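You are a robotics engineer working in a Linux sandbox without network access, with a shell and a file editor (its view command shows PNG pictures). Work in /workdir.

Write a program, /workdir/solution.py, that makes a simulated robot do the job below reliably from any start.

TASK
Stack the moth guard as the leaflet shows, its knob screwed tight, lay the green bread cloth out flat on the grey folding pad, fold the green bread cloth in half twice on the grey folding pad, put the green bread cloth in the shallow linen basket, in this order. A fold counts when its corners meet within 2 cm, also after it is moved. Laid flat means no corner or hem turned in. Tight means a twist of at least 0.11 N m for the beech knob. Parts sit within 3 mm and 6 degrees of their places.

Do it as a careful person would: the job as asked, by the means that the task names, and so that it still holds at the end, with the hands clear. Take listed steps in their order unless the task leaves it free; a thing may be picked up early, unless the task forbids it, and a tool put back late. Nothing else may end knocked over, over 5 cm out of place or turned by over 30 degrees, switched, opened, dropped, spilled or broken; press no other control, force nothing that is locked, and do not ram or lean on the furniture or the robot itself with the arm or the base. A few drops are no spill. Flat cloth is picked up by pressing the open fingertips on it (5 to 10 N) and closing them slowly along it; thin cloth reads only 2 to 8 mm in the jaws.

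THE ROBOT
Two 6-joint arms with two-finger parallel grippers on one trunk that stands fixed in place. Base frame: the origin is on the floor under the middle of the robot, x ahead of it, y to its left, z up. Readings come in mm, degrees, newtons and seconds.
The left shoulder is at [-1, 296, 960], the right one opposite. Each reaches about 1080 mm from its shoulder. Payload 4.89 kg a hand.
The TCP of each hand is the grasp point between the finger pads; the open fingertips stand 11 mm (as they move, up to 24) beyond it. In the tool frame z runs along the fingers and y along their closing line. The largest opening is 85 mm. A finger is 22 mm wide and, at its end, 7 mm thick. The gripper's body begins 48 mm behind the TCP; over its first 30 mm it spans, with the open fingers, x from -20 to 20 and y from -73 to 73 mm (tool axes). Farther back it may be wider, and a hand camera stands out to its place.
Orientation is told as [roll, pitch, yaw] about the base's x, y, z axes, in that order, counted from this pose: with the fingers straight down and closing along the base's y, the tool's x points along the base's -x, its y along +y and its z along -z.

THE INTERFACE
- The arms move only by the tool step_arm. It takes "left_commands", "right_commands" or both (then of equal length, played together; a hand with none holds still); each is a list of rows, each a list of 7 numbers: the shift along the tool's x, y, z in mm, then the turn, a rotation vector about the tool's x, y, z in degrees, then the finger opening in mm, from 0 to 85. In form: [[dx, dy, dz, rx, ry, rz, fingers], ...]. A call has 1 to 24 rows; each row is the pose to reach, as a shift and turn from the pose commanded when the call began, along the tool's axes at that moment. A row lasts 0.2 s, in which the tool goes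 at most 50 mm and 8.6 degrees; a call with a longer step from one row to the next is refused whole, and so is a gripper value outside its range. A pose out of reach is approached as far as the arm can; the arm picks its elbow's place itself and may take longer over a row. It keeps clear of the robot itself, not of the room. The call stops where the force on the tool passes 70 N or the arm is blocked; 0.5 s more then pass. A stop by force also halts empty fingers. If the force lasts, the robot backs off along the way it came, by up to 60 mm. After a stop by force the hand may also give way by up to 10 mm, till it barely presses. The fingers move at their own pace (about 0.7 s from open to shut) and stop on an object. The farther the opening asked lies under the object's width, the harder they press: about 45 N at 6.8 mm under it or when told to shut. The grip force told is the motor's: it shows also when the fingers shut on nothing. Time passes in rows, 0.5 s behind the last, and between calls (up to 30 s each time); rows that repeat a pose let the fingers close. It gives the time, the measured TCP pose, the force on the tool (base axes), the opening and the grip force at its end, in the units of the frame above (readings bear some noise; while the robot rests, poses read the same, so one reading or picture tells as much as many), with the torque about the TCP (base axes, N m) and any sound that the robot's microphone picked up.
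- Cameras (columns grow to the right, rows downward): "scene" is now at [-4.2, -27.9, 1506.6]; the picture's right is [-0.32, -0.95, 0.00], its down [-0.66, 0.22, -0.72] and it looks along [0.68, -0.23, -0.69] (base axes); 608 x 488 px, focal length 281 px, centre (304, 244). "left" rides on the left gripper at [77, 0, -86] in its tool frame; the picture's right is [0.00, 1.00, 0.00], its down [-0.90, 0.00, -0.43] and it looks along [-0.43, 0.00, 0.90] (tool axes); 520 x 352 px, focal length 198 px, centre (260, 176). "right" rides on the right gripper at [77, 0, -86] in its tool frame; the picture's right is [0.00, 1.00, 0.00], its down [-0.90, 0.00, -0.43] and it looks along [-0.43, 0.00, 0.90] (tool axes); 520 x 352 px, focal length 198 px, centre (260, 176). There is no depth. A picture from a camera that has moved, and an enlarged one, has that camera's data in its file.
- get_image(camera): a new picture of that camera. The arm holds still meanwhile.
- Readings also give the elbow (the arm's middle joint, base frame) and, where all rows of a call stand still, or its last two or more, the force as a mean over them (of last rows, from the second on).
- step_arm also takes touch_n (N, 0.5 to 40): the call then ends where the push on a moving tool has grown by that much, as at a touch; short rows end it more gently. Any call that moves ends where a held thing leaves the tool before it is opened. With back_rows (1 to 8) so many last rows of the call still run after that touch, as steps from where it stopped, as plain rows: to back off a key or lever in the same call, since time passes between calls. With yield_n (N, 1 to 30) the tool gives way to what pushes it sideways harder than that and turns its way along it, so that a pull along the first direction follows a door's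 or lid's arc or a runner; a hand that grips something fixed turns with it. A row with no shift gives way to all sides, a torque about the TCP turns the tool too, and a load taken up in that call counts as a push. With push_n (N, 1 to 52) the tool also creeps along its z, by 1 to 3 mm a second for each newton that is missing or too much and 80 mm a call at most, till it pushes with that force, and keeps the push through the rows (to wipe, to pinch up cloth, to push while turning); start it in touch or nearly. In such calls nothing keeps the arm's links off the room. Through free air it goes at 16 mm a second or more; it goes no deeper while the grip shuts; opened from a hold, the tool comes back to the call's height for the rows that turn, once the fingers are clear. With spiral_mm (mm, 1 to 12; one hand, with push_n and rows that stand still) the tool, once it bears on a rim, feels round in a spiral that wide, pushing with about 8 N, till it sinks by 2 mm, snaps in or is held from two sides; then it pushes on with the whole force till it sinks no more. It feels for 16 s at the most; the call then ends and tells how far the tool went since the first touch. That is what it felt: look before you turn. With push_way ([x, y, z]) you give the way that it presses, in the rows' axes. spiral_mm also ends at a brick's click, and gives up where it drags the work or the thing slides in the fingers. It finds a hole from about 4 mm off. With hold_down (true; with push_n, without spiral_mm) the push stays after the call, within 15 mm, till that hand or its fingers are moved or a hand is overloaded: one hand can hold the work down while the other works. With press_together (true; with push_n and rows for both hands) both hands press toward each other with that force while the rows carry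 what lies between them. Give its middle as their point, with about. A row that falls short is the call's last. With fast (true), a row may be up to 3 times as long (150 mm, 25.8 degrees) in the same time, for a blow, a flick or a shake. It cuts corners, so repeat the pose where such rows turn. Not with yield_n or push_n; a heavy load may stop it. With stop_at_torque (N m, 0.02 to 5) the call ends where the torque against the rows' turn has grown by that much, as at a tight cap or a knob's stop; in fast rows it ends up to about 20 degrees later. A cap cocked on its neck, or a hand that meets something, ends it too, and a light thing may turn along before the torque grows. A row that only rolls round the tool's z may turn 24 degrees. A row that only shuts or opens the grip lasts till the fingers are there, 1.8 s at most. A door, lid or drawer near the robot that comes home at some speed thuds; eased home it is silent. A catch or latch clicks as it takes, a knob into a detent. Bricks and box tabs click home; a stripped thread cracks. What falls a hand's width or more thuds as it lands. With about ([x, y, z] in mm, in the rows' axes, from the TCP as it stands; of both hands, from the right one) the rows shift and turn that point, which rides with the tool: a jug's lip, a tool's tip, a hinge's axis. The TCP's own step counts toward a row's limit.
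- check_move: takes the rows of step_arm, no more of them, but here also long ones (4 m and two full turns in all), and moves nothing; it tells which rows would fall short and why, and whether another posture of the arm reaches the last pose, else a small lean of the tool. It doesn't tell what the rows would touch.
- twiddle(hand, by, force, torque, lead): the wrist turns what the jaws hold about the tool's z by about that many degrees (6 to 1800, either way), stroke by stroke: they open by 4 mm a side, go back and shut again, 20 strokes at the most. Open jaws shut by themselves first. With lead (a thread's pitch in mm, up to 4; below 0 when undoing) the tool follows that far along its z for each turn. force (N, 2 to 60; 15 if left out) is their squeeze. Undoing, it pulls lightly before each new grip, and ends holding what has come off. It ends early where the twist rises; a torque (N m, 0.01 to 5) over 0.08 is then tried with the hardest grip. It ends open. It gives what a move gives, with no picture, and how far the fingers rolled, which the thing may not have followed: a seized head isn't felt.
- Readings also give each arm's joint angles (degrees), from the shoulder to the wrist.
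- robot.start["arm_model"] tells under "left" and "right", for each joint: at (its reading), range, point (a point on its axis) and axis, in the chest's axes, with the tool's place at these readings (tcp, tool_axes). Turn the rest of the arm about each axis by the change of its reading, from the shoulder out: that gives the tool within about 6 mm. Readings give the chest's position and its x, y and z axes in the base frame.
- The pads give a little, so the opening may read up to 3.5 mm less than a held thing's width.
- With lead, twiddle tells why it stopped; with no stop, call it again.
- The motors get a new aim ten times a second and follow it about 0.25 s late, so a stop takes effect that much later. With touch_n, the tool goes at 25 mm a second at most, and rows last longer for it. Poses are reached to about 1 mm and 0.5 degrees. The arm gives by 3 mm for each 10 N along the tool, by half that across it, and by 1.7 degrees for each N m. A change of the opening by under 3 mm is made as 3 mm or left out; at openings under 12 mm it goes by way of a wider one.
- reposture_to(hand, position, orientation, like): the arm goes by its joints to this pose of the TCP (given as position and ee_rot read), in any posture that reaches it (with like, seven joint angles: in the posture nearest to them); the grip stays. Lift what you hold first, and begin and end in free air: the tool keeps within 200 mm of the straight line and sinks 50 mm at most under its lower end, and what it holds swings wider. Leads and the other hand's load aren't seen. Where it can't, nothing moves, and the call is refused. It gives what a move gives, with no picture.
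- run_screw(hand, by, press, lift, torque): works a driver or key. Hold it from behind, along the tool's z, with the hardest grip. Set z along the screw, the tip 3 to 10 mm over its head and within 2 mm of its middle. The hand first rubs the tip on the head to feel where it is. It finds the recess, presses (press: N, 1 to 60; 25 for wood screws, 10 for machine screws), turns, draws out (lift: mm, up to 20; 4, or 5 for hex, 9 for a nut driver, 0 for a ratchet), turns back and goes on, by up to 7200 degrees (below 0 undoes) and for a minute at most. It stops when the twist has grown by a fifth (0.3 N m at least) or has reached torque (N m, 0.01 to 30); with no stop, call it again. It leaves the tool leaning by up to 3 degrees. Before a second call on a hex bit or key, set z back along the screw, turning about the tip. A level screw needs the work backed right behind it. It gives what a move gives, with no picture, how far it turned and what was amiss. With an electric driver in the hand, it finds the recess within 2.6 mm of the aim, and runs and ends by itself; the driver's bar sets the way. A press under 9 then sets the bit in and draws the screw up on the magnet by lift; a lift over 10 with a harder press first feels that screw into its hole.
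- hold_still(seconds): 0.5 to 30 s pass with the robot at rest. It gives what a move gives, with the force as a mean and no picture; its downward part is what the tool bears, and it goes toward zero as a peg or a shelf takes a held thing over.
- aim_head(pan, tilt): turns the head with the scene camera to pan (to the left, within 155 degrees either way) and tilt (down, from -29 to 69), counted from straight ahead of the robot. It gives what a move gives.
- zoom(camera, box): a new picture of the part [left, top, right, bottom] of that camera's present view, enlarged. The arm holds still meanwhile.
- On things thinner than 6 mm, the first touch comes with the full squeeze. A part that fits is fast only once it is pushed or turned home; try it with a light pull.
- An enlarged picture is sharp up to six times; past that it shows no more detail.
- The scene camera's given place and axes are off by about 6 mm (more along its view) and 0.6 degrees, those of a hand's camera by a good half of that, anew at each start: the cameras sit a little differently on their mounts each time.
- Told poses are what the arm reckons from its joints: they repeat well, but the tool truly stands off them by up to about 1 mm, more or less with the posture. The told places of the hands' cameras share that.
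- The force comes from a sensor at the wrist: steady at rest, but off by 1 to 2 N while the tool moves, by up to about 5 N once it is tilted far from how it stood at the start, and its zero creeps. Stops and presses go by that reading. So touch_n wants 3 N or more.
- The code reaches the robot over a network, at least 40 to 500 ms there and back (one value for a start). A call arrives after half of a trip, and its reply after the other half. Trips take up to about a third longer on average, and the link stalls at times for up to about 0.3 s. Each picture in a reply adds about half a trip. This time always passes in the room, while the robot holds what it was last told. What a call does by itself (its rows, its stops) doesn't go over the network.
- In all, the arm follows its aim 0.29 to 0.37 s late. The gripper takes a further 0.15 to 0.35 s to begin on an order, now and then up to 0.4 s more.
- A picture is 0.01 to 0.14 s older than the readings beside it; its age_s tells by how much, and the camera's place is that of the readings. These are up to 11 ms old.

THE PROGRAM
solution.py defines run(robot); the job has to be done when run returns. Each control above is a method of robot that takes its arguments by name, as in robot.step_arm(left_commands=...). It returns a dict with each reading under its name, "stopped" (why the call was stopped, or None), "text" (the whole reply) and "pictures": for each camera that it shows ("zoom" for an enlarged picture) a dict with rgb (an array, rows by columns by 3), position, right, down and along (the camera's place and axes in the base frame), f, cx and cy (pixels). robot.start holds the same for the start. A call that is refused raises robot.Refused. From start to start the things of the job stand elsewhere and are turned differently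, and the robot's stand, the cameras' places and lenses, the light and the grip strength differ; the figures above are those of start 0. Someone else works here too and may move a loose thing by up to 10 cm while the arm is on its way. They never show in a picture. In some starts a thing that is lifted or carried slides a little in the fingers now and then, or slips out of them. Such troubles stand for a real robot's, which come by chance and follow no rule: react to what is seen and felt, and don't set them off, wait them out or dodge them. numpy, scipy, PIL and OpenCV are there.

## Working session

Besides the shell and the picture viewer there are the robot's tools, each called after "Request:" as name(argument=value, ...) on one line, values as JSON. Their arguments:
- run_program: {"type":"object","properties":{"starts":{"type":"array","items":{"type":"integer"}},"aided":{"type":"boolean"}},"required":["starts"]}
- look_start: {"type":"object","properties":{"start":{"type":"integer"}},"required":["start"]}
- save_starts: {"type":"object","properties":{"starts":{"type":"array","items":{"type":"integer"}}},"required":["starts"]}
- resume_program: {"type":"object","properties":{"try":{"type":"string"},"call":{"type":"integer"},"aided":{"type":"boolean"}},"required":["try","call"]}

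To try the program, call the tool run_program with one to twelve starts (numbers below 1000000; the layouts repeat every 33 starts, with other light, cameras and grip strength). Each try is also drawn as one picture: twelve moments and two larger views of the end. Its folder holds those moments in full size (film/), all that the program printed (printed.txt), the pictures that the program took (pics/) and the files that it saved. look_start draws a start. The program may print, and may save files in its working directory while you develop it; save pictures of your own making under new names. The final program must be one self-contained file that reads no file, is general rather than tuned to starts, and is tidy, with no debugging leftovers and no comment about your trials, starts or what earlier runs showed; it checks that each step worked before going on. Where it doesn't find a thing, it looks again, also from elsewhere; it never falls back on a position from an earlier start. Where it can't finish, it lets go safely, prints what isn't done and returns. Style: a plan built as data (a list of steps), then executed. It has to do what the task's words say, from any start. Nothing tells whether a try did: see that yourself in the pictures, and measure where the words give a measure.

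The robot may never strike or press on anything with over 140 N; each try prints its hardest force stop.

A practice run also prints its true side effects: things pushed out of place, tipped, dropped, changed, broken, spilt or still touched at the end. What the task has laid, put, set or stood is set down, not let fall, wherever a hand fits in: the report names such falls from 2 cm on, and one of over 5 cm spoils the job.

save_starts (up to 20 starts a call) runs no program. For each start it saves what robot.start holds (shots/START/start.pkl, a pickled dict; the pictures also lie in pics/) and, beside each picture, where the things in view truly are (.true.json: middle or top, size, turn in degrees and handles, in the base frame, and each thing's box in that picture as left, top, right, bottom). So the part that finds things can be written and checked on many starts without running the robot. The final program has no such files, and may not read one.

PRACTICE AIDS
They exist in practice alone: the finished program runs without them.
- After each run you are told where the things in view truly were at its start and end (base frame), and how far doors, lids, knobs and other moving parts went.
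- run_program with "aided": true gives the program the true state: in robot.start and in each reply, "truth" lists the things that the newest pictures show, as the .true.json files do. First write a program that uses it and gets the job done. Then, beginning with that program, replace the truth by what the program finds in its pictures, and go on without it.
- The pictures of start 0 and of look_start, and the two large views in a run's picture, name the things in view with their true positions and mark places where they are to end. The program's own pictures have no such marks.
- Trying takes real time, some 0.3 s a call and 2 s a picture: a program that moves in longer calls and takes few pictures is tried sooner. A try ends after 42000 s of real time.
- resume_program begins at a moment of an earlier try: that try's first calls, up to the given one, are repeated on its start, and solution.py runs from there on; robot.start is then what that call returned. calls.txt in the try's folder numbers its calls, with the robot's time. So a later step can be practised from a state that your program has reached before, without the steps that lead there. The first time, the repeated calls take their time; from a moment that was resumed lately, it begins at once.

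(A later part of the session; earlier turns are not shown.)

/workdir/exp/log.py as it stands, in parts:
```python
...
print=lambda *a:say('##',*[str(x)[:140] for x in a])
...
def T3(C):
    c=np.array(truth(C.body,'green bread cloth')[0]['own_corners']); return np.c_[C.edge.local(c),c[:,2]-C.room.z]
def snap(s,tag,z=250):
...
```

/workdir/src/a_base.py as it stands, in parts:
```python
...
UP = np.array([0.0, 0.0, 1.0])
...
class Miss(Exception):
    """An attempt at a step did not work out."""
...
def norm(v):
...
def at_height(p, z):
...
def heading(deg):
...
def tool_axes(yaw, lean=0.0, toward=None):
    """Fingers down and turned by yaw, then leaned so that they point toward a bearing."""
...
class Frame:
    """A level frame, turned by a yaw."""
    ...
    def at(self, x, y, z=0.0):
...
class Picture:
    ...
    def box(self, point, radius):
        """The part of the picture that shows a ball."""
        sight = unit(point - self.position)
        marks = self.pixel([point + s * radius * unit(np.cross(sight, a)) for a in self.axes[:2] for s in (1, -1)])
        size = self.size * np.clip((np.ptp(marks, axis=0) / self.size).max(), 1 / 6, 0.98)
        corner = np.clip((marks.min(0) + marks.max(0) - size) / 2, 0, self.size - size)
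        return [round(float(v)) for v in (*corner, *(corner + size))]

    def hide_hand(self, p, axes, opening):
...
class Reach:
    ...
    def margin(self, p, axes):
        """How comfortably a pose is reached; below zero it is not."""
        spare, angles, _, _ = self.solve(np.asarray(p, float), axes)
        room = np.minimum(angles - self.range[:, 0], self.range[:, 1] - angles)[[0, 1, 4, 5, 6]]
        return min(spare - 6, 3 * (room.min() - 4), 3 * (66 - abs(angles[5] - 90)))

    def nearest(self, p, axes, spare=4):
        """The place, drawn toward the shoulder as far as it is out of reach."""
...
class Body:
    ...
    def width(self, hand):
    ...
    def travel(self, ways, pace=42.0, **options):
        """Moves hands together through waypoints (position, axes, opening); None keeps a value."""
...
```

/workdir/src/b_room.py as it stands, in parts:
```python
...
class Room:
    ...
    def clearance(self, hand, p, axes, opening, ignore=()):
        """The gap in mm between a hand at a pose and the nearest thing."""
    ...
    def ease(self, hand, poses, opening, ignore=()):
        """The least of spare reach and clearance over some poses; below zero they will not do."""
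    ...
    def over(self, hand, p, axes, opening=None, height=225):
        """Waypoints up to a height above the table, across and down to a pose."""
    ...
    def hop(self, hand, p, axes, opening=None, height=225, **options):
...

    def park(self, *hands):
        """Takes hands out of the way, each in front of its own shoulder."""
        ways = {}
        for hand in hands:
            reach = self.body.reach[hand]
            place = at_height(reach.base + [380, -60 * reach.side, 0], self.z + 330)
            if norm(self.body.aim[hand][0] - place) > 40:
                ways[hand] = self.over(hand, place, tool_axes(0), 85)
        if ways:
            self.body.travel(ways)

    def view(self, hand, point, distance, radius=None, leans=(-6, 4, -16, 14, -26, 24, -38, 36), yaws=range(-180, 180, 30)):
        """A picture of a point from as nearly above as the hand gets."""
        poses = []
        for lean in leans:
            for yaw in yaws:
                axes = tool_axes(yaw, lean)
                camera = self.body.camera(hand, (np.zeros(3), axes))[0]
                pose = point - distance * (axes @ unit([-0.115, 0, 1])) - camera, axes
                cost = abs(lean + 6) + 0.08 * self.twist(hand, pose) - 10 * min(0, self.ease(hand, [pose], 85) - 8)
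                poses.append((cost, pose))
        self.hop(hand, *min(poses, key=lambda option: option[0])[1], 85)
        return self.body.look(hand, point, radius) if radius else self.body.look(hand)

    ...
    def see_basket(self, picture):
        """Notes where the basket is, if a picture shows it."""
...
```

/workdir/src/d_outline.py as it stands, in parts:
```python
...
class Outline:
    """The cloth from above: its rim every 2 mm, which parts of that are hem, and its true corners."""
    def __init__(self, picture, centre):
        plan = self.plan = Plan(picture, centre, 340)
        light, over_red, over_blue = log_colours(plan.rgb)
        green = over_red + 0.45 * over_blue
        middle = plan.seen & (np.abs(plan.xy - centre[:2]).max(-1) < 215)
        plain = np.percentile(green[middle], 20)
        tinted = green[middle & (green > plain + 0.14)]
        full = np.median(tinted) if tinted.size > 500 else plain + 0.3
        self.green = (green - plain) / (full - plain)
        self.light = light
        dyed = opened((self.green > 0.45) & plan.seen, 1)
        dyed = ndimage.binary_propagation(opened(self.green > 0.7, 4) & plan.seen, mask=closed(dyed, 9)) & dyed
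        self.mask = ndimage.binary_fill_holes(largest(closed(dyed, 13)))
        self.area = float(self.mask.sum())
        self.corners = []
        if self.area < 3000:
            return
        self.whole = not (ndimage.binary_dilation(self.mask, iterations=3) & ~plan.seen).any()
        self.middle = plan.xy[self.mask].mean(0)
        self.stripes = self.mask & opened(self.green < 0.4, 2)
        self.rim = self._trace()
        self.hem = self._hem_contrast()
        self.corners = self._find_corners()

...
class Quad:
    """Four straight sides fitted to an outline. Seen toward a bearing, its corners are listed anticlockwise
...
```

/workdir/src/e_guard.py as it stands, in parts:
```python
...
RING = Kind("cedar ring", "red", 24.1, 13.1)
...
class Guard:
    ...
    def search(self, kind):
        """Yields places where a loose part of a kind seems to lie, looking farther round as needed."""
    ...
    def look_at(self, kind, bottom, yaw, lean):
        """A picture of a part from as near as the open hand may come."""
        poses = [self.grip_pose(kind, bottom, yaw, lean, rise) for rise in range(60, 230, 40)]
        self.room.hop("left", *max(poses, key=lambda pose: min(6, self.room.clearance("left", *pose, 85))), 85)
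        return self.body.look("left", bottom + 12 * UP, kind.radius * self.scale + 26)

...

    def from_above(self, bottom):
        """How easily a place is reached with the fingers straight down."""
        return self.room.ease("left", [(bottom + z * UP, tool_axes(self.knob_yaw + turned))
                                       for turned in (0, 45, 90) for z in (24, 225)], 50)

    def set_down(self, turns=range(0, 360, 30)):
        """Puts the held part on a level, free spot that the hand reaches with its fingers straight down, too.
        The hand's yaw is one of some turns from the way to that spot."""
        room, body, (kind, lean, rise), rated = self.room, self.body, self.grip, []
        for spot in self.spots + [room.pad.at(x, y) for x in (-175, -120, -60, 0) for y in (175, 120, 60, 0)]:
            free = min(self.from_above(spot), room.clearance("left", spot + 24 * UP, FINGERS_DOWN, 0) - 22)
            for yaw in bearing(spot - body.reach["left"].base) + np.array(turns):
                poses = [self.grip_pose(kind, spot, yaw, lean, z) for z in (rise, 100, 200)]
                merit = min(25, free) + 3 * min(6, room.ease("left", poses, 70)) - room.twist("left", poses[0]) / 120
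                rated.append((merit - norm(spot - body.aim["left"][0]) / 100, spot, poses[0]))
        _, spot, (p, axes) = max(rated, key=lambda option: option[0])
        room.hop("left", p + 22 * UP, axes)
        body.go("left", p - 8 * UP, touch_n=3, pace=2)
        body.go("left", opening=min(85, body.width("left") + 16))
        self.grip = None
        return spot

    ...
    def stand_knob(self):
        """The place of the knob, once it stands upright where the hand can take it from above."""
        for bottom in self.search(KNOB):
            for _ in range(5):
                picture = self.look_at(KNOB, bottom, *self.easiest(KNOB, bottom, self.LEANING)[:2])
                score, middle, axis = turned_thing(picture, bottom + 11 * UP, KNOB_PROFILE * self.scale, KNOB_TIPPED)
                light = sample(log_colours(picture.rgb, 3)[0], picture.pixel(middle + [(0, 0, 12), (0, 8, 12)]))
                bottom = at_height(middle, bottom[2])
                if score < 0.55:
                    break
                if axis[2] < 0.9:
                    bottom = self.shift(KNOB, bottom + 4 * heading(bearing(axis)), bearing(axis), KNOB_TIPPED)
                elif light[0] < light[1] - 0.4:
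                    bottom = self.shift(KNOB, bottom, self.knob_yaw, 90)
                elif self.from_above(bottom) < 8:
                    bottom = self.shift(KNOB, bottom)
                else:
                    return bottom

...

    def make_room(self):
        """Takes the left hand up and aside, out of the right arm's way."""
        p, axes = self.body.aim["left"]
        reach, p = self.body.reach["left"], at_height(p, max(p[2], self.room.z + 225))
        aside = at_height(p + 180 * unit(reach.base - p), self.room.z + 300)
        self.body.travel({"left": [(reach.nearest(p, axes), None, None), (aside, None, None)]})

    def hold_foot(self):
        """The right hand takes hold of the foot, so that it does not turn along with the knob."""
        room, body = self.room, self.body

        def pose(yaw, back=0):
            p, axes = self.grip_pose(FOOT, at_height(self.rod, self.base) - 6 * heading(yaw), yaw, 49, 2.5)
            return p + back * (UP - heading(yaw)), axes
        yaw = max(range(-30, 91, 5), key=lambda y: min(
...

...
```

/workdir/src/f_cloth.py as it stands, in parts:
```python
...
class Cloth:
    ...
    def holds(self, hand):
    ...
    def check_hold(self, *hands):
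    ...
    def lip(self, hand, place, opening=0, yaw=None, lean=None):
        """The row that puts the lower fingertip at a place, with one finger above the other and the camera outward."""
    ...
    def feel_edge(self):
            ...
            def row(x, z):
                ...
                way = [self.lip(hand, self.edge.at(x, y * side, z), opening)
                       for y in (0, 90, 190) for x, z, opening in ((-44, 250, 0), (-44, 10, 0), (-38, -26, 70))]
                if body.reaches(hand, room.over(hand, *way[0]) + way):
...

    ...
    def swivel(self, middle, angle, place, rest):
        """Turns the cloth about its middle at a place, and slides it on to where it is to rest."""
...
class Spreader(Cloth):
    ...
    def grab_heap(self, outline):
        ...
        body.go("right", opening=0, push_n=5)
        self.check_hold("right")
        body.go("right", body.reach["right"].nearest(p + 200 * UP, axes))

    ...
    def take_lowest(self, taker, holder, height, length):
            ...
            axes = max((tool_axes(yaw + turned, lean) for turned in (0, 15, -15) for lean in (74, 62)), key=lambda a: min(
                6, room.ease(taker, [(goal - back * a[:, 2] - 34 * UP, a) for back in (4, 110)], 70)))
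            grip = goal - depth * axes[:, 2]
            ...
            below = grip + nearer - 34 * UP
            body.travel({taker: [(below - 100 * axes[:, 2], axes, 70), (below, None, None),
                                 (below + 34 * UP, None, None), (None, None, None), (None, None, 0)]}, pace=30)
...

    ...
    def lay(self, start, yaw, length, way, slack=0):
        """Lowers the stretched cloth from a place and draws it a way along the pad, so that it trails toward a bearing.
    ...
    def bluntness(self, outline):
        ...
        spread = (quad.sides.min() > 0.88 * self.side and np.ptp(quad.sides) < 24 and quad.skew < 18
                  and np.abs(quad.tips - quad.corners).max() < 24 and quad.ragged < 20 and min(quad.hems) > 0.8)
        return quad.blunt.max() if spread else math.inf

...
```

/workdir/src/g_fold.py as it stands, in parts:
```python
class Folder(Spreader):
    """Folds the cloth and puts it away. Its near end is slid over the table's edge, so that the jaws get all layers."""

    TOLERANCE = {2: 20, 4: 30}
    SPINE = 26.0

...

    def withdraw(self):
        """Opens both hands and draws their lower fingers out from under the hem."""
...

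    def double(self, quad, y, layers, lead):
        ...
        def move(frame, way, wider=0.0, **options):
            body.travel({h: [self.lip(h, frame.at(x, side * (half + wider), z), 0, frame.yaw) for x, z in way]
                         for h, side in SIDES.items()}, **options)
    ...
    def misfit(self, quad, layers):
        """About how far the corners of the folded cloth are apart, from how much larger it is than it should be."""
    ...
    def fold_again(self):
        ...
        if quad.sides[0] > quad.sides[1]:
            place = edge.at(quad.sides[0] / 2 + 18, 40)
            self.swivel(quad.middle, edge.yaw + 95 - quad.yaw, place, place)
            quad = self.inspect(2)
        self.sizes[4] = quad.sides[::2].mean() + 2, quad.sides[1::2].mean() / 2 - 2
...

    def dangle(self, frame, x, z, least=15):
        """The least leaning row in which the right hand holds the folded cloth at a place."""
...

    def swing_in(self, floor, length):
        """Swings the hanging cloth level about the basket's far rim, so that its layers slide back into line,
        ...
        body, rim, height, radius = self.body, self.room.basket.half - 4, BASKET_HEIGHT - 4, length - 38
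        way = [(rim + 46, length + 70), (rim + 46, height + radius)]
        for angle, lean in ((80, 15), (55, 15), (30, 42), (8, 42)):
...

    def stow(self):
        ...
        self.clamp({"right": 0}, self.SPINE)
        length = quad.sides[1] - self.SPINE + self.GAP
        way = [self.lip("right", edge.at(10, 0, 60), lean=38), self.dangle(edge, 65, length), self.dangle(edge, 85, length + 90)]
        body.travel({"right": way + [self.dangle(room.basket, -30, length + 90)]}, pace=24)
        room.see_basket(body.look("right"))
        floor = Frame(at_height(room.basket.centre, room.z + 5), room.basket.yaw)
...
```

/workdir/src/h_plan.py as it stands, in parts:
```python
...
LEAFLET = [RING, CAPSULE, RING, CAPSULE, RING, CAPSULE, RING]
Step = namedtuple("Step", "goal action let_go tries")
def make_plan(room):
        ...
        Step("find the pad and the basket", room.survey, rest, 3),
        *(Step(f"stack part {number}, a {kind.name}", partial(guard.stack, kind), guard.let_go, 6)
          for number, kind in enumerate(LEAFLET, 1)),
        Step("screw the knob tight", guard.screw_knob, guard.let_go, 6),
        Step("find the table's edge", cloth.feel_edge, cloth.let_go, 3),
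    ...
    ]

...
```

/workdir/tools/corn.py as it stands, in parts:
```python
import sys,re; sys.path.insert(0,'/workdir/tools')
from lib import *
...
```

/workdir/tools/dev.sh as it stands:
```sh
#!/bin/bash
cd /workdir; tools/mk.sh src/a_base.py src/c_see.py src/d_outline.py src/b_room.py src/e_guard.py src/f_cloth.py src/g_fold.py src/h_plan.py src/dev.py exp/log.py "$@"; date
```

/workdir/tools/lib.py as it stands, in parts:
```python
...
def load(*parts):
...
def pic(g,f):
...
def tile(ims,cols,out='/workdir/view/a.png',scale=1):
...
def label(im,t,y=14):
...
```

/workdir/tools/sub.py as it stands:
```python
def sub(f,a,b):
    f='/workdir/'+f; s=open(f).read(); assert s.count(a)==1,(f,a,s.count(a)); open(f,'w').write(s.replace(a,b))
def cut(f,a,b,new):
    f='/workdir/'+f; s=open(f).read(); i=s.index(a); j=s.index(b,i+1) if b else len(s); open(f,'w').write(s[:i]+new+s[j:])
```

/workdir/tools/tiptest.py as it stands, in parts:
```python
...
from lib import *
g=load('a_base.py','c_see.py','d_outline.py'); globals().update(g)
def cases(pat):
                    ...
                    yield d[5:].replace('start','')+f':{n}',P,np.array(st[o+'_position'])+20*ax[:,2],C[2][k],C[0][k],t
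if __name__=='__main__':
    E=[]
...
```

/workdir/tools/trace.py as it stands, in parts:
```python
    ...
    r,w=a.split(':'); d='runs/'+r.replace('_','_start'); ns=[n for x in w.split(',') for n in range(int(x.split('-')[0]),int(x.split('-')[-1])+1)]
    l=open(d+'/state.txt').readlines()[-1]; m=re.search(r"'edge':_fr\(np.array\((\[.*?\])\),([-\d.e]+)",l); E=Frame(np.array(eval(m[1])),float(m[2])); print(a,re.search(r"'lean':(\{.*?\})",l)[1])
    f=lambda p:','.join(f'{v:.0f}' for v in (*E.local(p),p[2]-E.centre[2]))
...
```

```bash
cd /workdir && python3 - <<'E'
import sys; sys.path.insert(0,'/workdir/tools')
from sub import *
cut('src/e_guard.py','    def from_above','    def set_down','''    def from_above(self, bottom, ignore=()):
        """How easily a place is reached with the fingers straight down, also once the stack has its full height."""
        room = copy.copy(self.room)
        room.posts = {**room.posts, "stack": [(*self.rod[:2], self.tip, RING.radius * self.scale)]}
        return room.ease("left", [(bottom + z * UP, tool_axes(self.knob_yaw + turned))
                                  for turned in (0, 45, 90) for z in (24, 225)], 50, ignore)

''')
sub('src/e_guard.py','elif self.from_above(bottom) < 8:','elif self.from_above(bottom, ["parts"]) < 8:')
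sub('src/e_guard.py','''        self.room.hop("left", *max(poses, key=lambda pose: min(6, self.room.clearance("left", *pose, 85))), 85)
''','''        poses = [(self.body.reach["left"].nearest(p, axes, 8), axes) for p, axes in poses]
        self.room.hop("left", *max(poses, key=lambda pose: min(6, self.room.clearance("left", *pose, 85))), 85)
''')
cut('src/e_guard.py','    def make_room','    def hold_foot','''    def make_room(self):
        """Takes the left hand out of the right arm's way, with what it holds."""
        self.room.hop("left", self.room.berth("left"), tool_axes(self.knob_yaw))

''')
cut('src/b_room.py','    def park','    def view','''    def berth(self, hand):
        """A place out of the way, in front of the hand's own shoulder."""
        reach = self.body.reach[hand]
        return at_height(reach.base + [380, -60 * reach.side, 0], self.z + 330)

    def park(self, *hands):
        ways = {hand: self.over(hand, self.berth(hand), tool_axes(0), 85) for hand in hands
                if norm(self.body.aim[hand][0] - self.berth(hand)) > 40}
        if ways:
            self.body.travel(ways)

''')
sub('src/h_plan.py','''    return [
''','''    stacking = [Step(f"stack part {number}, a {kind.name}", partial(guard.stack, kind), guard.let_go, 6)
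                for number, kind in enumerate(LEAFLET, 1)]
    return [
''')
cut('src/h_plan.py','        *(Step(f"stack','        Step("screw','''        *stacking[:2],
        Step("stand the knob clear of the growing stack", guard.stand_knob, guard.let_go, 6),
        *stacking[2:],
''')
sub('src/a_base.py','3 * (66 - abs(angles[5] - 90)))','3 * (66 - abs(angles[5] - 90)), 3 * (156 - angles[3]))')
s=open('/workdir/src/f_cloth.py').read().replace('below - 100 *','below - 70 *').replace('for back in (4, 110)','for back in (4, 80)').replace('for y in (0, 90, 190) for x, z','for y in (65 + 65 * side, 190) for x, z'); open('/workdir/src/f_cloth.py','w').write(s)
for f in ('all','mix','cloth'):
    s=open(f'/workdir/exp/{f}.py').read().replace('10]','11]').replace('[10:','[11:'); open(f'/workdir/exp/{f}.py','w').write(s)
E
cat > tools/cl.py <<'E'
import sys,glob,re
# compact cloth log of a run
for d in sorted(glob.glob(f'runs/{sys.argv[1]}*')):
    o=[]; L=open(d+'/log.txt').read().split('\n')
    for i,l in enumerate(L):
        m=re.match(r'\[ *\d+\|(\d+)\|\d+s\] *(.*)',l)
        if not m: continue
        n,t=m[1],m[2].split()
        if t[0]=='str': o.append('s'+'/'.join([t[1]]+[x.split('/')[1] for x in t[2:]]))
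        elif t[0]=='cover' and float(t[1])<=.3: o[-1]+='x'
        elif t[0]=='hem' and t[1]=='True': o.append('H')
        elif t[0]=='smooth': o.append('w')
        elif t[0]=='open' and len(t)>1 and not t[1].startswith(('0.1','0.2','0.3')): o.append(f'o@{n}')
        elif t[0]=='FLAT' and not o[-1:]==['F']: o.append('F')
        elif t[0]=='FOLD':
            tr=L[i+1].split('true')[1].split()[0] if 'true' in L[i+1] else ''
            k=f'{t[1]}:{t[3]}={tr}'
            if not o or not o[-1].startswith(k[:2]) or float(t[3])>19: o.append(k+f'@{n}')
        elif t[0]=='##' and o: o.append('#')
    print(d.split('start')[1],' '.join(o))
E
python3 tools/cl.py 040; grep -h "\.tip" runs/040*/log.txt | python3 -c "
import sys,numpy as np
E=np.array([eval(l.split('tip')[1]) for l in sys.stdin]); print(len(E),np.percentile(E,(10,25,50,75,90),axis=0).T)"; grep -h "\.edge" runs/040*/log.txt | sed 's/.* \[/[/' | paste -sd' '
```

```text
660 s519/18/17 s330/19/21 F 2:11=[8,12]@363 4:13=10@400 4:85=57@436 # 2:335=[28,30]@441 # # # # # s519/11/15 s340/13/70x s519/17/12 s306/18/11 o@697 H s356/20/21 o@730 s502/15/18 s314/16/47 o@777 H s348/17/18 o@810 # o@815 H
662 s519/23/11 s317/22/60 F 2:12=[4,4]@402 4:14=15@439
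664 s519/15/17 s338/15/50x s519/24/15 s313/24/21 o@341 H s351/19/21 F 2:12=[9,9]@405 4:8=8@442
665 s519/13/10 s297/15/12 o@563 s519/16/13 s300/18/24 F 2:6=[5,5]@673 4:22=28@710 4:23=28@716 4:20=27@725
671 s519/7/26 s332/7/17 F 2:10=[8,12]@438 4:9=10@475
672 s519/18/18 s327/19/13 F 2:9=[6,9]@355 4:8=9@392
673 s518/28/13 s316/27/11 o@322 H s348/18/15 F # # s519/11/23 s269/10/38 o@469 s519/12/14 s270/12/18 o@545 s519/16/14 s313/15/10 o@622 H s349/18/11 o@654 # o@659 H s347/18/16 o@691 s498/23/14 s317/23/17 o@738 H s349/17/16 F w F 2:6=[2,6]@807 # 2:249=[4,14]@842 # # s459/17/52 s314/17/10x
677 s519/19/14 s347/20/11 o@406 H s352/17/17 F 2:8=[5,11]@470 2:23=[5,8]@482 # o@487 # o@492 s519/17/14 s303/15/10 o@553 s513/15/13 s314/14/12 F 2:11=[5,18]@631 4:16=17@668 4:125=14@704 # 2:333=[5,10]@709 # # s460/20/46 s316/20/11 F 2:9=[4,9]@803 2:35=[4,18]@815 # o@820 # o@825 s519/17/13 s311/17/31 F 2:8=[7,16]@909 4:13=14@946
684 s519/29/17 s302/29/17x s519/18/13 s316/20/42 F 2:9=[11,12]@420 4:28=22@457 4:28=22@463 4:20=22@472 4:41=35@493 # 2:178=[11,14]@502 # # s519/13/20 s324/14/18 F w o@608 H s353/18/20 o@640 w o@647 s500/23/19 s300/23/21x s509/23/16 s312/23/19 F 2:9=[7,11]@761 4:17=14@798 4:20=19@834
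685 s495/10/13 s419/10/95x s519/9/10 s301/9/8x s519/14/11 s272/14/17x s519/10/16 s334/9/89x s519/21/23 s306/21/15 o@423 s519/1/17 s305/2/20 o@470 H s346/19/15 o@502 s481/5/15 s289/5/17 o@557 # o@562 s507/9/18 s309/10/19 o@609 s504/6/14 s294/6/20 o@656 s516/12/13 s490/11/11x s514/15/14 s300/14/6 o@741 s519/14/10 s322/14/10 o@788 w F w F
690 s519/17/14 s315/17/9 H s346/16/14 o@343 s518/13/12 s315/13/16 o@390 s519/12/10 s297/14/17x s519/17/26 s408/18/124x s519/23/20 s295/23/17x s519/19/14 s323/19/30x # s519/8/30 s291/9/21 o@644 s519/18/20 s338/19/42x s519/18/7 s306/18/15 o@755 s512/13/14 s327/13/37 o@802 H s354/16/15 o@834 # o@839 s516/19/16 s319/19/35
691 s519/17/19 s303/17/21 F 2:10=[5,7]@379 4:7=9@416
135 [[ -2.6   0.    2.    7.   69.2]
 [-41.   -4.   -1.    1.    4. ]
 [-29.6  -2.    1.    2.    4. ]]
[48,36] [48,32] [48,45] [48,48] [48,48] [48,48] [32,48] [48,39] [48,48] [48,48] [48,48] [48,48]
```

```bash
cd /workdir && rm -f view/a.png; python3 tools/corn.py 8 235 040_660:{697,730,777,810} 040_664:341 040_665:563 040_673:{322,469,545,622,654,738} 040_677:{406,553} 040_684:{608,640} 040_685:{423,470,502,557,609,656,741} 040_690:{343,390,644,755,802,834} 040_677:{482,815} 040_665:710 040_684:{457,493} 040_660:436 040_677:704 && python3 -c "
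import cv2
a=cv2.imread('view/a.png'); cv2.imwrite('view/a.png',cv2.resize(a,None,fx=.65,fy=.65,interpolation=cv2.INTER_AREA))"
```

```text
(no output)
```

View /workdir/view/a.png

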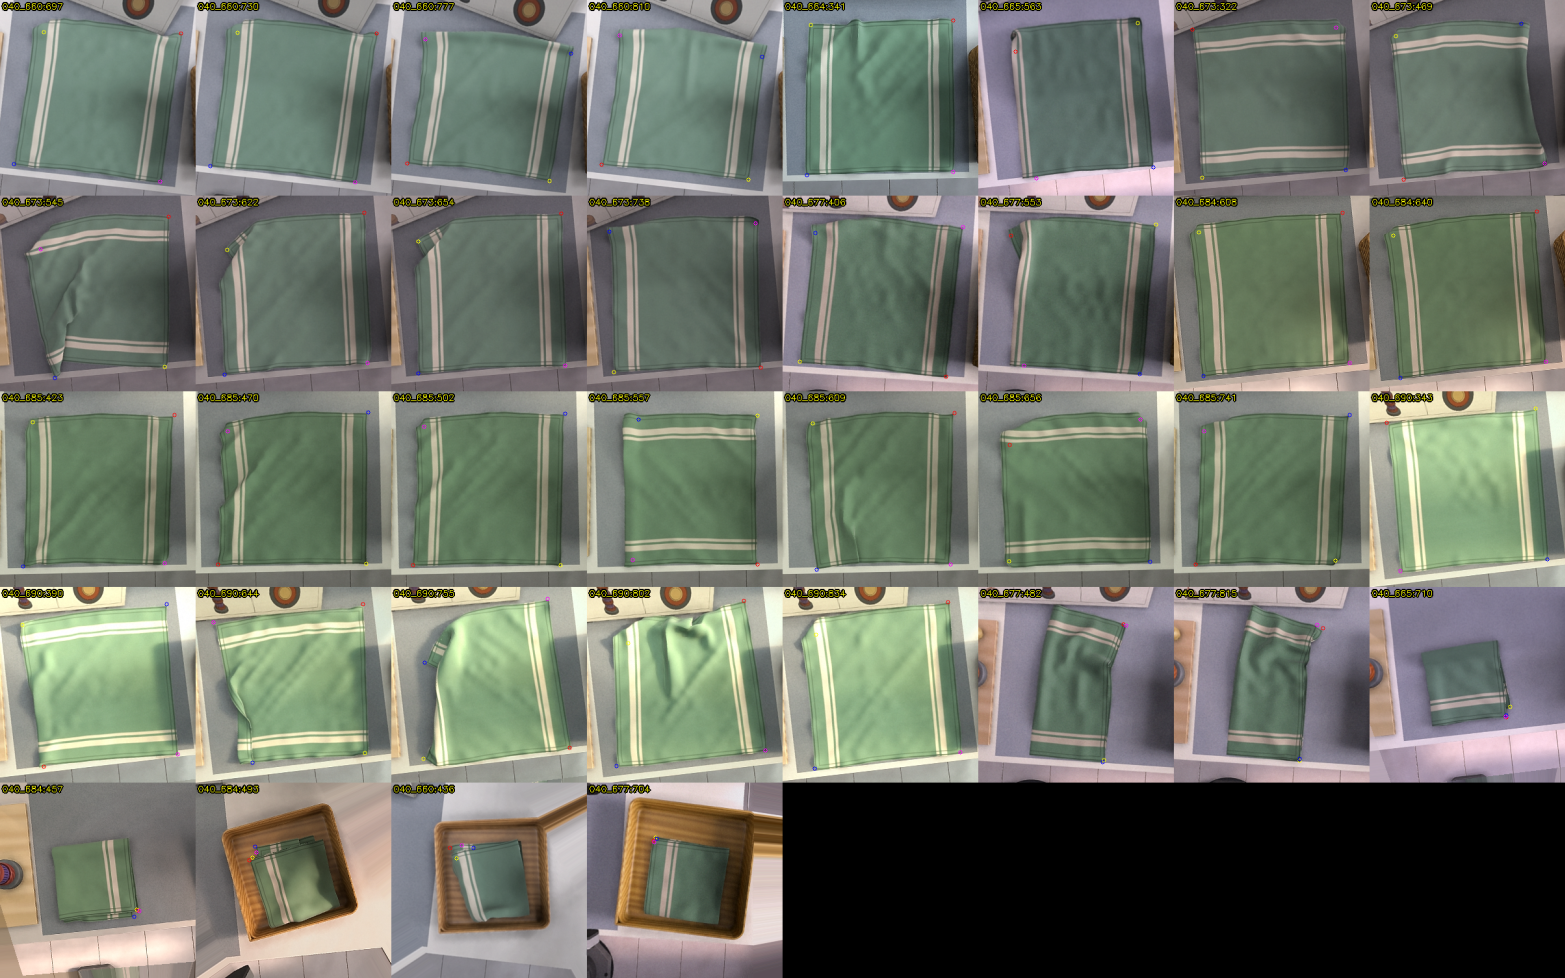

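```bash
cd /workdir
grep -E "\|343\|.*open" runs/040_start690/log.txt; grep -E "\|423\|.*open" runs/040_start685/log.txt; grep -E "clamp|see_b" runs/040_start660/log.txt | sed -n 2,7p | cut -c7-70; python3 tools/trace.py 040_660:420,422,423,425-433 040_684:439,440,445,451,452 040_665:692,693,698,704,705 | sed 's/^\([0-9]*\) L .* R/\1/; s/ w[0-9.]*//'
```

```text
[1638|343|720s] open 0.99 [5,4,1,3] [358,360,360,360] sk1 bl5 rg4 0.74 z [2,1,5,1]
[3009|423|970s] open 0.97 [1,13,1,7] z [6,0,2,26]
346|794s] .clamp [1.9,1.9]
383|876s] .clamp [2.9,3.5]
402|916s] .see_basket True [706.8,-752.3,787.6] 3.00 120.00 0.68
422|962s] .clamp [10.4]
425|970s] .see_basket True [707.2,-755.1,787.6] 3.00 120.00 0.56
436|994s] .see_basket True [707.2,-751.9,787.6] 3.00 120.00 0.60
040_660:420,422,423,425-433 {'left':48,'right':36}
420 30,-1,30 | 158,80,4 151,86,5 154,88,1 154,90,2
422 -0,1,4 | 152,82,4 141,86,5 147,88,1 148,90,2
423 96,-43,257 | 74,-10,86 54,3,111 58,-31,92 65,-27,87
425 | 163,-306,129 141,-304,152 143,-314,135 153,-312,129
426 365,-330,237 | 348,-282,67 325,-280,91 326,-299,73 338,-294,67
427 365,-330,171 | 350,-290,1 327,-283,24 335,-300,5 343,-298,1
428 299,-341,168 | 333,-265,14 324,-265,33 330,-305,16 331,-287,13
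429 250,-349,148 | 335,-266,24 312,-270,46 337,-305,27 336,-287,25
430 215,-355,108 | 337,-269,39 306,-273,38 336,-310,44 338,-291,41
431 200,-357,63 | 299,-247,10 273,-265,6 299,-295,6 302,-270,6
432 149,-366,59 | 264,-247,13 242,-265,6 270,-302,6 271,-273,6
433 140,-367,17 | 264,-248,15 240,-265,6 269,-302,6 270,-273,6
040_684:439,440,445,451,452 {'left':48,'right':48}
439 26,2,-11 | -12,-20,5 -10,-15,-10 345,-33,1 344,-23,7
440 -2,-7,2 | -16,-16,16 -14,-13,13 342,-32,1 341,-22,7
445 110,-9,72 | 96,-19,86 97,-16,83 36,-8,11 52,-24,1
451 73,-11,13 | 59,-20,26 60,-18,24 37,-10,4 50,-24,1
452 16,-11,72 | 52,-20,13 54,-18,4 37,-9,1 50,-24,1
040_665:692,693,698,704,705 {'left':48,'right':48}
692 26,3,-11 | -23,-10,2 327,-59,2 329,-65,0 -19,-5,-12
693 0,-6,7 | -23,-6,26 326,-55,2 329,-62,0 -21,-5,23
698 111,-9,73 | 89,-8,92 70,-43,14 50,-34,4 91,-8,89
704 75,-28,14 | 52,-28,33 68,-45,12 49,-33,3 54,-29,30
705 18,-28,73 | 45,-33,8 69,-45,12 50,-33,0 47,-31,1
```

```bash
cd /workdir && cp src/d_outline.py /tmp/d_old.py && python3 - <<'E'
import sys; sys.path.insert(0,'/workdir/tools')
from sub import *
sub('src/d_outline.py','plain = np.percentile(green[middle], 20)','plain = np.percentile(green[plan.seen], 35)')
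sub('src/f_cloth.py','min(quad.hems) > 0.8','min(quad.hems) > 0.6')
cut('src/g_fold.py','    def dangle','    def swing_in','')
sub('src/g_fold.py','    def withdraw','''    def dangle(self, hand, frame, place, least):
        """The least leaning row in which a hand holds the cloth at a place in a frame."""
        rows = [self.lip(hand, frame.at(*place), 0, frame.yaw, lean) for lean in range(least, 69, 4)]
        return max(rows, key=lambda row: min(6, self.body.reach[hand].margin(*row[:2])))

    def withdraw''')
sub('src/g_fold.py','self.lip(h, frame.at(x, side * (half + wider), z), 0, frame.yaw) for','self.dangle(h, frame, (x, side * (half + wider), z), self.lean[h]) for')
cut('src/g_fold.py','        way = [(rim + 46','        self.check_hold("right")','''        way = [(rim + 46, length + 70, 15, 20), (rim + 46, height + radius, 15, 20)]
        for angle, lean in ((80, 15), (55, 15), (30, 42), (8, 42)):
            way.append((rim - radius * heading(angle)[0], height + radius * heading(angle)[1], lean, 20))
        for x, z, lean, pace in way + [(rim - length - 12, 55, 36, 6), (max(50 - rim, -length / 2), 12, 18, 20)]:
            body.travel({"right": [self.dangle("right", floor, (x, 0, z), lean)]}, pace=pace)
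''')
cut('src/g_fold.py','        length = quad.sides[1] - self.SPINE','        room.see_basket(body','''        if body.width("right") > 7.5:
            body.travel({"right": [self.lip("right", edge.at(x, 0, z), opening) for x, z, opening in
                                   ((-4, 2, 30), (-4, 2, 30), (-5, -20, 60), (-45, -24, 60), (-45, 25, 60))]}, pace=14)
            self.swivel(edge.at(quad.sides[1] / 2 - self.SPINE, 0), 0, edge.at(110, 0), edge.at(130, 0))
            raise Miss("the crease has bunched up in the jaws")
        length = quad.sides[1] - self.SPINE + self.GAP
        way = [(edge, (10, 0, 60), 38), (edge, (65, 0, length), 15), (edge, (85, 0, length + 90), 15),
               (room.basket, (-30, 0, length + 90), 15)]
        body.travel({"right": [self.dangle("right", *stop) for stop in way]}, pace=24)
''')
sub('src/g_fold.py','''            place = edge.at(quad.sides[0] / 2 + 18, 40)
            self.swivel(quad.middle, edge.yaw + 95 - quad.yaw, place, place)
''','''            self.swivel(quad.middle, edge.yaw + 95 - quad.yaw, *(edge.at(quad.sides[0] / 2 + x, 40) for x in (-8, 6)))
''')
sub('src/g_fold.py','TOLERANCE = {2: 20, 4: 30}','TOLERANCE = {2: 18, 4: 19}')
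E
cat > tools/est.py <<'E'
import sys,re; sys.path.insert(0,'tools')
from lib import *
g=load('a_base.py','c_see.py','d_outline.py','b_room.py','e_guard.py','f_cloth.py','g_fold.py'); globals().update(g)
def folds(pat):
  for d in sorted(glob.glob(f'runs/{pat}_*')):
    S=open(d+'/state.txt').readlines()
    for l in open(d+'/log.txt'):
        if 'FOLD' in l:
            n=int(l.split('|')[1]); k=int(l.split('FOLD')[1].split()[0]); s=[x for x in S if int(x.split(' ')[0])<=n][-1]
            m=re.search(r"'edge':_fr\(np.array\((\[.*?\])\),([-\d.e]+)",s); F=Folder.__new__(Folder); F.edge=Frame(np.array(eval(m[1])),float(m[2])); F.side=358.; F.sizes=eval(re.search(r"'sizes':(\{.*?\})",s)[1])
            p=pic(g,f'{d}/p{n:03d}_rz.png'); f2=f'{d}/p{n-2:03d}_rz.png'; B=not os.path.exists(f2)
            t=[t for t in p.meta['truth'] if 'own_corners' in t][0]; c=np.array(t['own_corners']); D=np.sort(np.linalg.norm(c[:,None]-c,axis=-1)[np.triu_indices(4,1)])
            yield d[5:].replace('start','')+f':{n}',k,B,F,Outline(p if B else [pic(g,f2),p],at_height(t['centre'],F.edge.centre[2]+2+7*B)),D[1] if k==2 else D[-1]
if __name__=='__main__':
    R={}
    for name,k,B,F,o,true in folds(sys.argv[1]): R.setdefault((k,B),[]).append((round(true),round(F.misfit(Quad(o,F.edge.yaw),k))))
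    for k,v in R.items(): print(k,' '.join(f'{a}:{b}' for a,b in sorted(set(v))))
E
python3 tools/est.py '0[34][40]'; grep -h "clamp \[[0-9.]*\]" runs/040*/log.txt | sed 's/.*clamp//' | paste -sd' '
```

```text
 [10.4]  [6.1]  [6.4]  [4.4]  [5.6]  [6.5]  [7.2]  [6.4]  [10.3]  [4.9]  [4]Traceback (most recent call last):
  File "/workdir/tools/est.py", line 16, in <module>
    for name,k,B,F,o,true in folds(sys.argv[1]): R.setdefault((k,B),[]).append((round(true),round(F.misfit(Quad(o,F.edge.yaw),k))))
                             ~~~~~^^^^^^^^^^^^^
  File "/workdir/tools/est.py", line 6, in folds
    S=open(d+'/state.txt').readlines()
      ~~~~^^^^^^^^^^^^^^^^
FileNotFoundError: [Errno 2] No such file or directory: 'runs/030_start12/state.txt'
```

```bash
cd /workdir && python3 tools/est.py 040;  python3 tools/est.py 034; cat > /tmp/c.py <<'E'
import sys,re; sys.path.insert(0,'tools')
from lib import *
g=load('a_base.py','c_see.py','d_outline.py'); h=load('a_base.py','c_see.py','../../tmp/d_old.py'); N=0
for d in sorted(glob.glob('runs/040*')):
    L=open(d+'/log.txt').read(); c=np.array(eval(re.search(r'grey folding pad (\[.*?\])',L)[1]))
    for n in [int(l.split('|')[1]) for l in L.split('\n') if 'SWEEP' in l][::2]:
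        p=[pic(g,f'{d}/p{k:03d}_rz.png') for k in (n-2,n)]; a,b=g['Outline'](p,c).area,h['Outline'](p,c).area; N+=1
        if abs(a-b)>0.015*b: print(d[-3:],n,int(a),int(b),end='; ')
print(N)
E
python3 /tmp/c.py
```

```text
(2, False) 4:12 5:5 5:6 5:10 6:6 7:9 7:10 8:4 8:11 8:23 9:9 9:10 9:12 10:338 11:8 11:9 11:10 12:10 12:11 12:14 13:10 14:10 14:179 14:249 16:7 16:8 18:10 18:11 18:35 30:340
(4, False) 8:9 9:7 9:8 10:5 10:8 10:10 10:13 10:14 14:12 14:14 14:16 14:17 15:14 15:15 15:20 17:16 17:18 22:22 22:28 22:29 27:18 28:22 28:23
(4, True) 9:9 10:7 11:9 12:11 13:12 14:36 15:9 19:19 21:13 35:40 57:86
(2, False) 8:9 8:11 14:7 15:11 18:14
(4, False) 8:15 8:16 9:14 18:11 18:12 19:12 30:11 31:12
(4, True) 20:15 27:7 51:19
672 257 25493 24922; 154
```

```bash
cd /workdir && rm -f view/a.png
cat > /tmp/b.py <<'E'
import sys; sys.path.insert(0,'tools')
from est import *
ims=[]
for r in('034','040'):
  for name,k,B,F,o,true in folds(r):
    if B and true>11.5:
        im=o.plan.rgb.copy(); d,n=name.split(':'); m=json.load(open(f"runs/{d.replace('_','_start')}/p{n}_rz.json")); c=np.array([t for t in m['truth'] if 'own_corners' in t][0]['own_corners'])
        for q in o.rim[::2]: im[tuple(np.rint(q-o.plan.origin).astype(int)[::-1])]=(255,0,0)
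        for q in c: cv2.circle(im,tuple(np.rint(q[:2]-o.plan.origin).astype(int).tolist()),2,(255,255,0))
        ims.append(label(cv2.resize(im[215:-215,215:-215],None,fx=1.2,fy=1.2,interpolation=cv2.INTER_CUBIC),f'{name[4:]} {true:.0f}'))
tile(ims,5)
E
python3 /tmp/b.py
```

```text
(no output)
```

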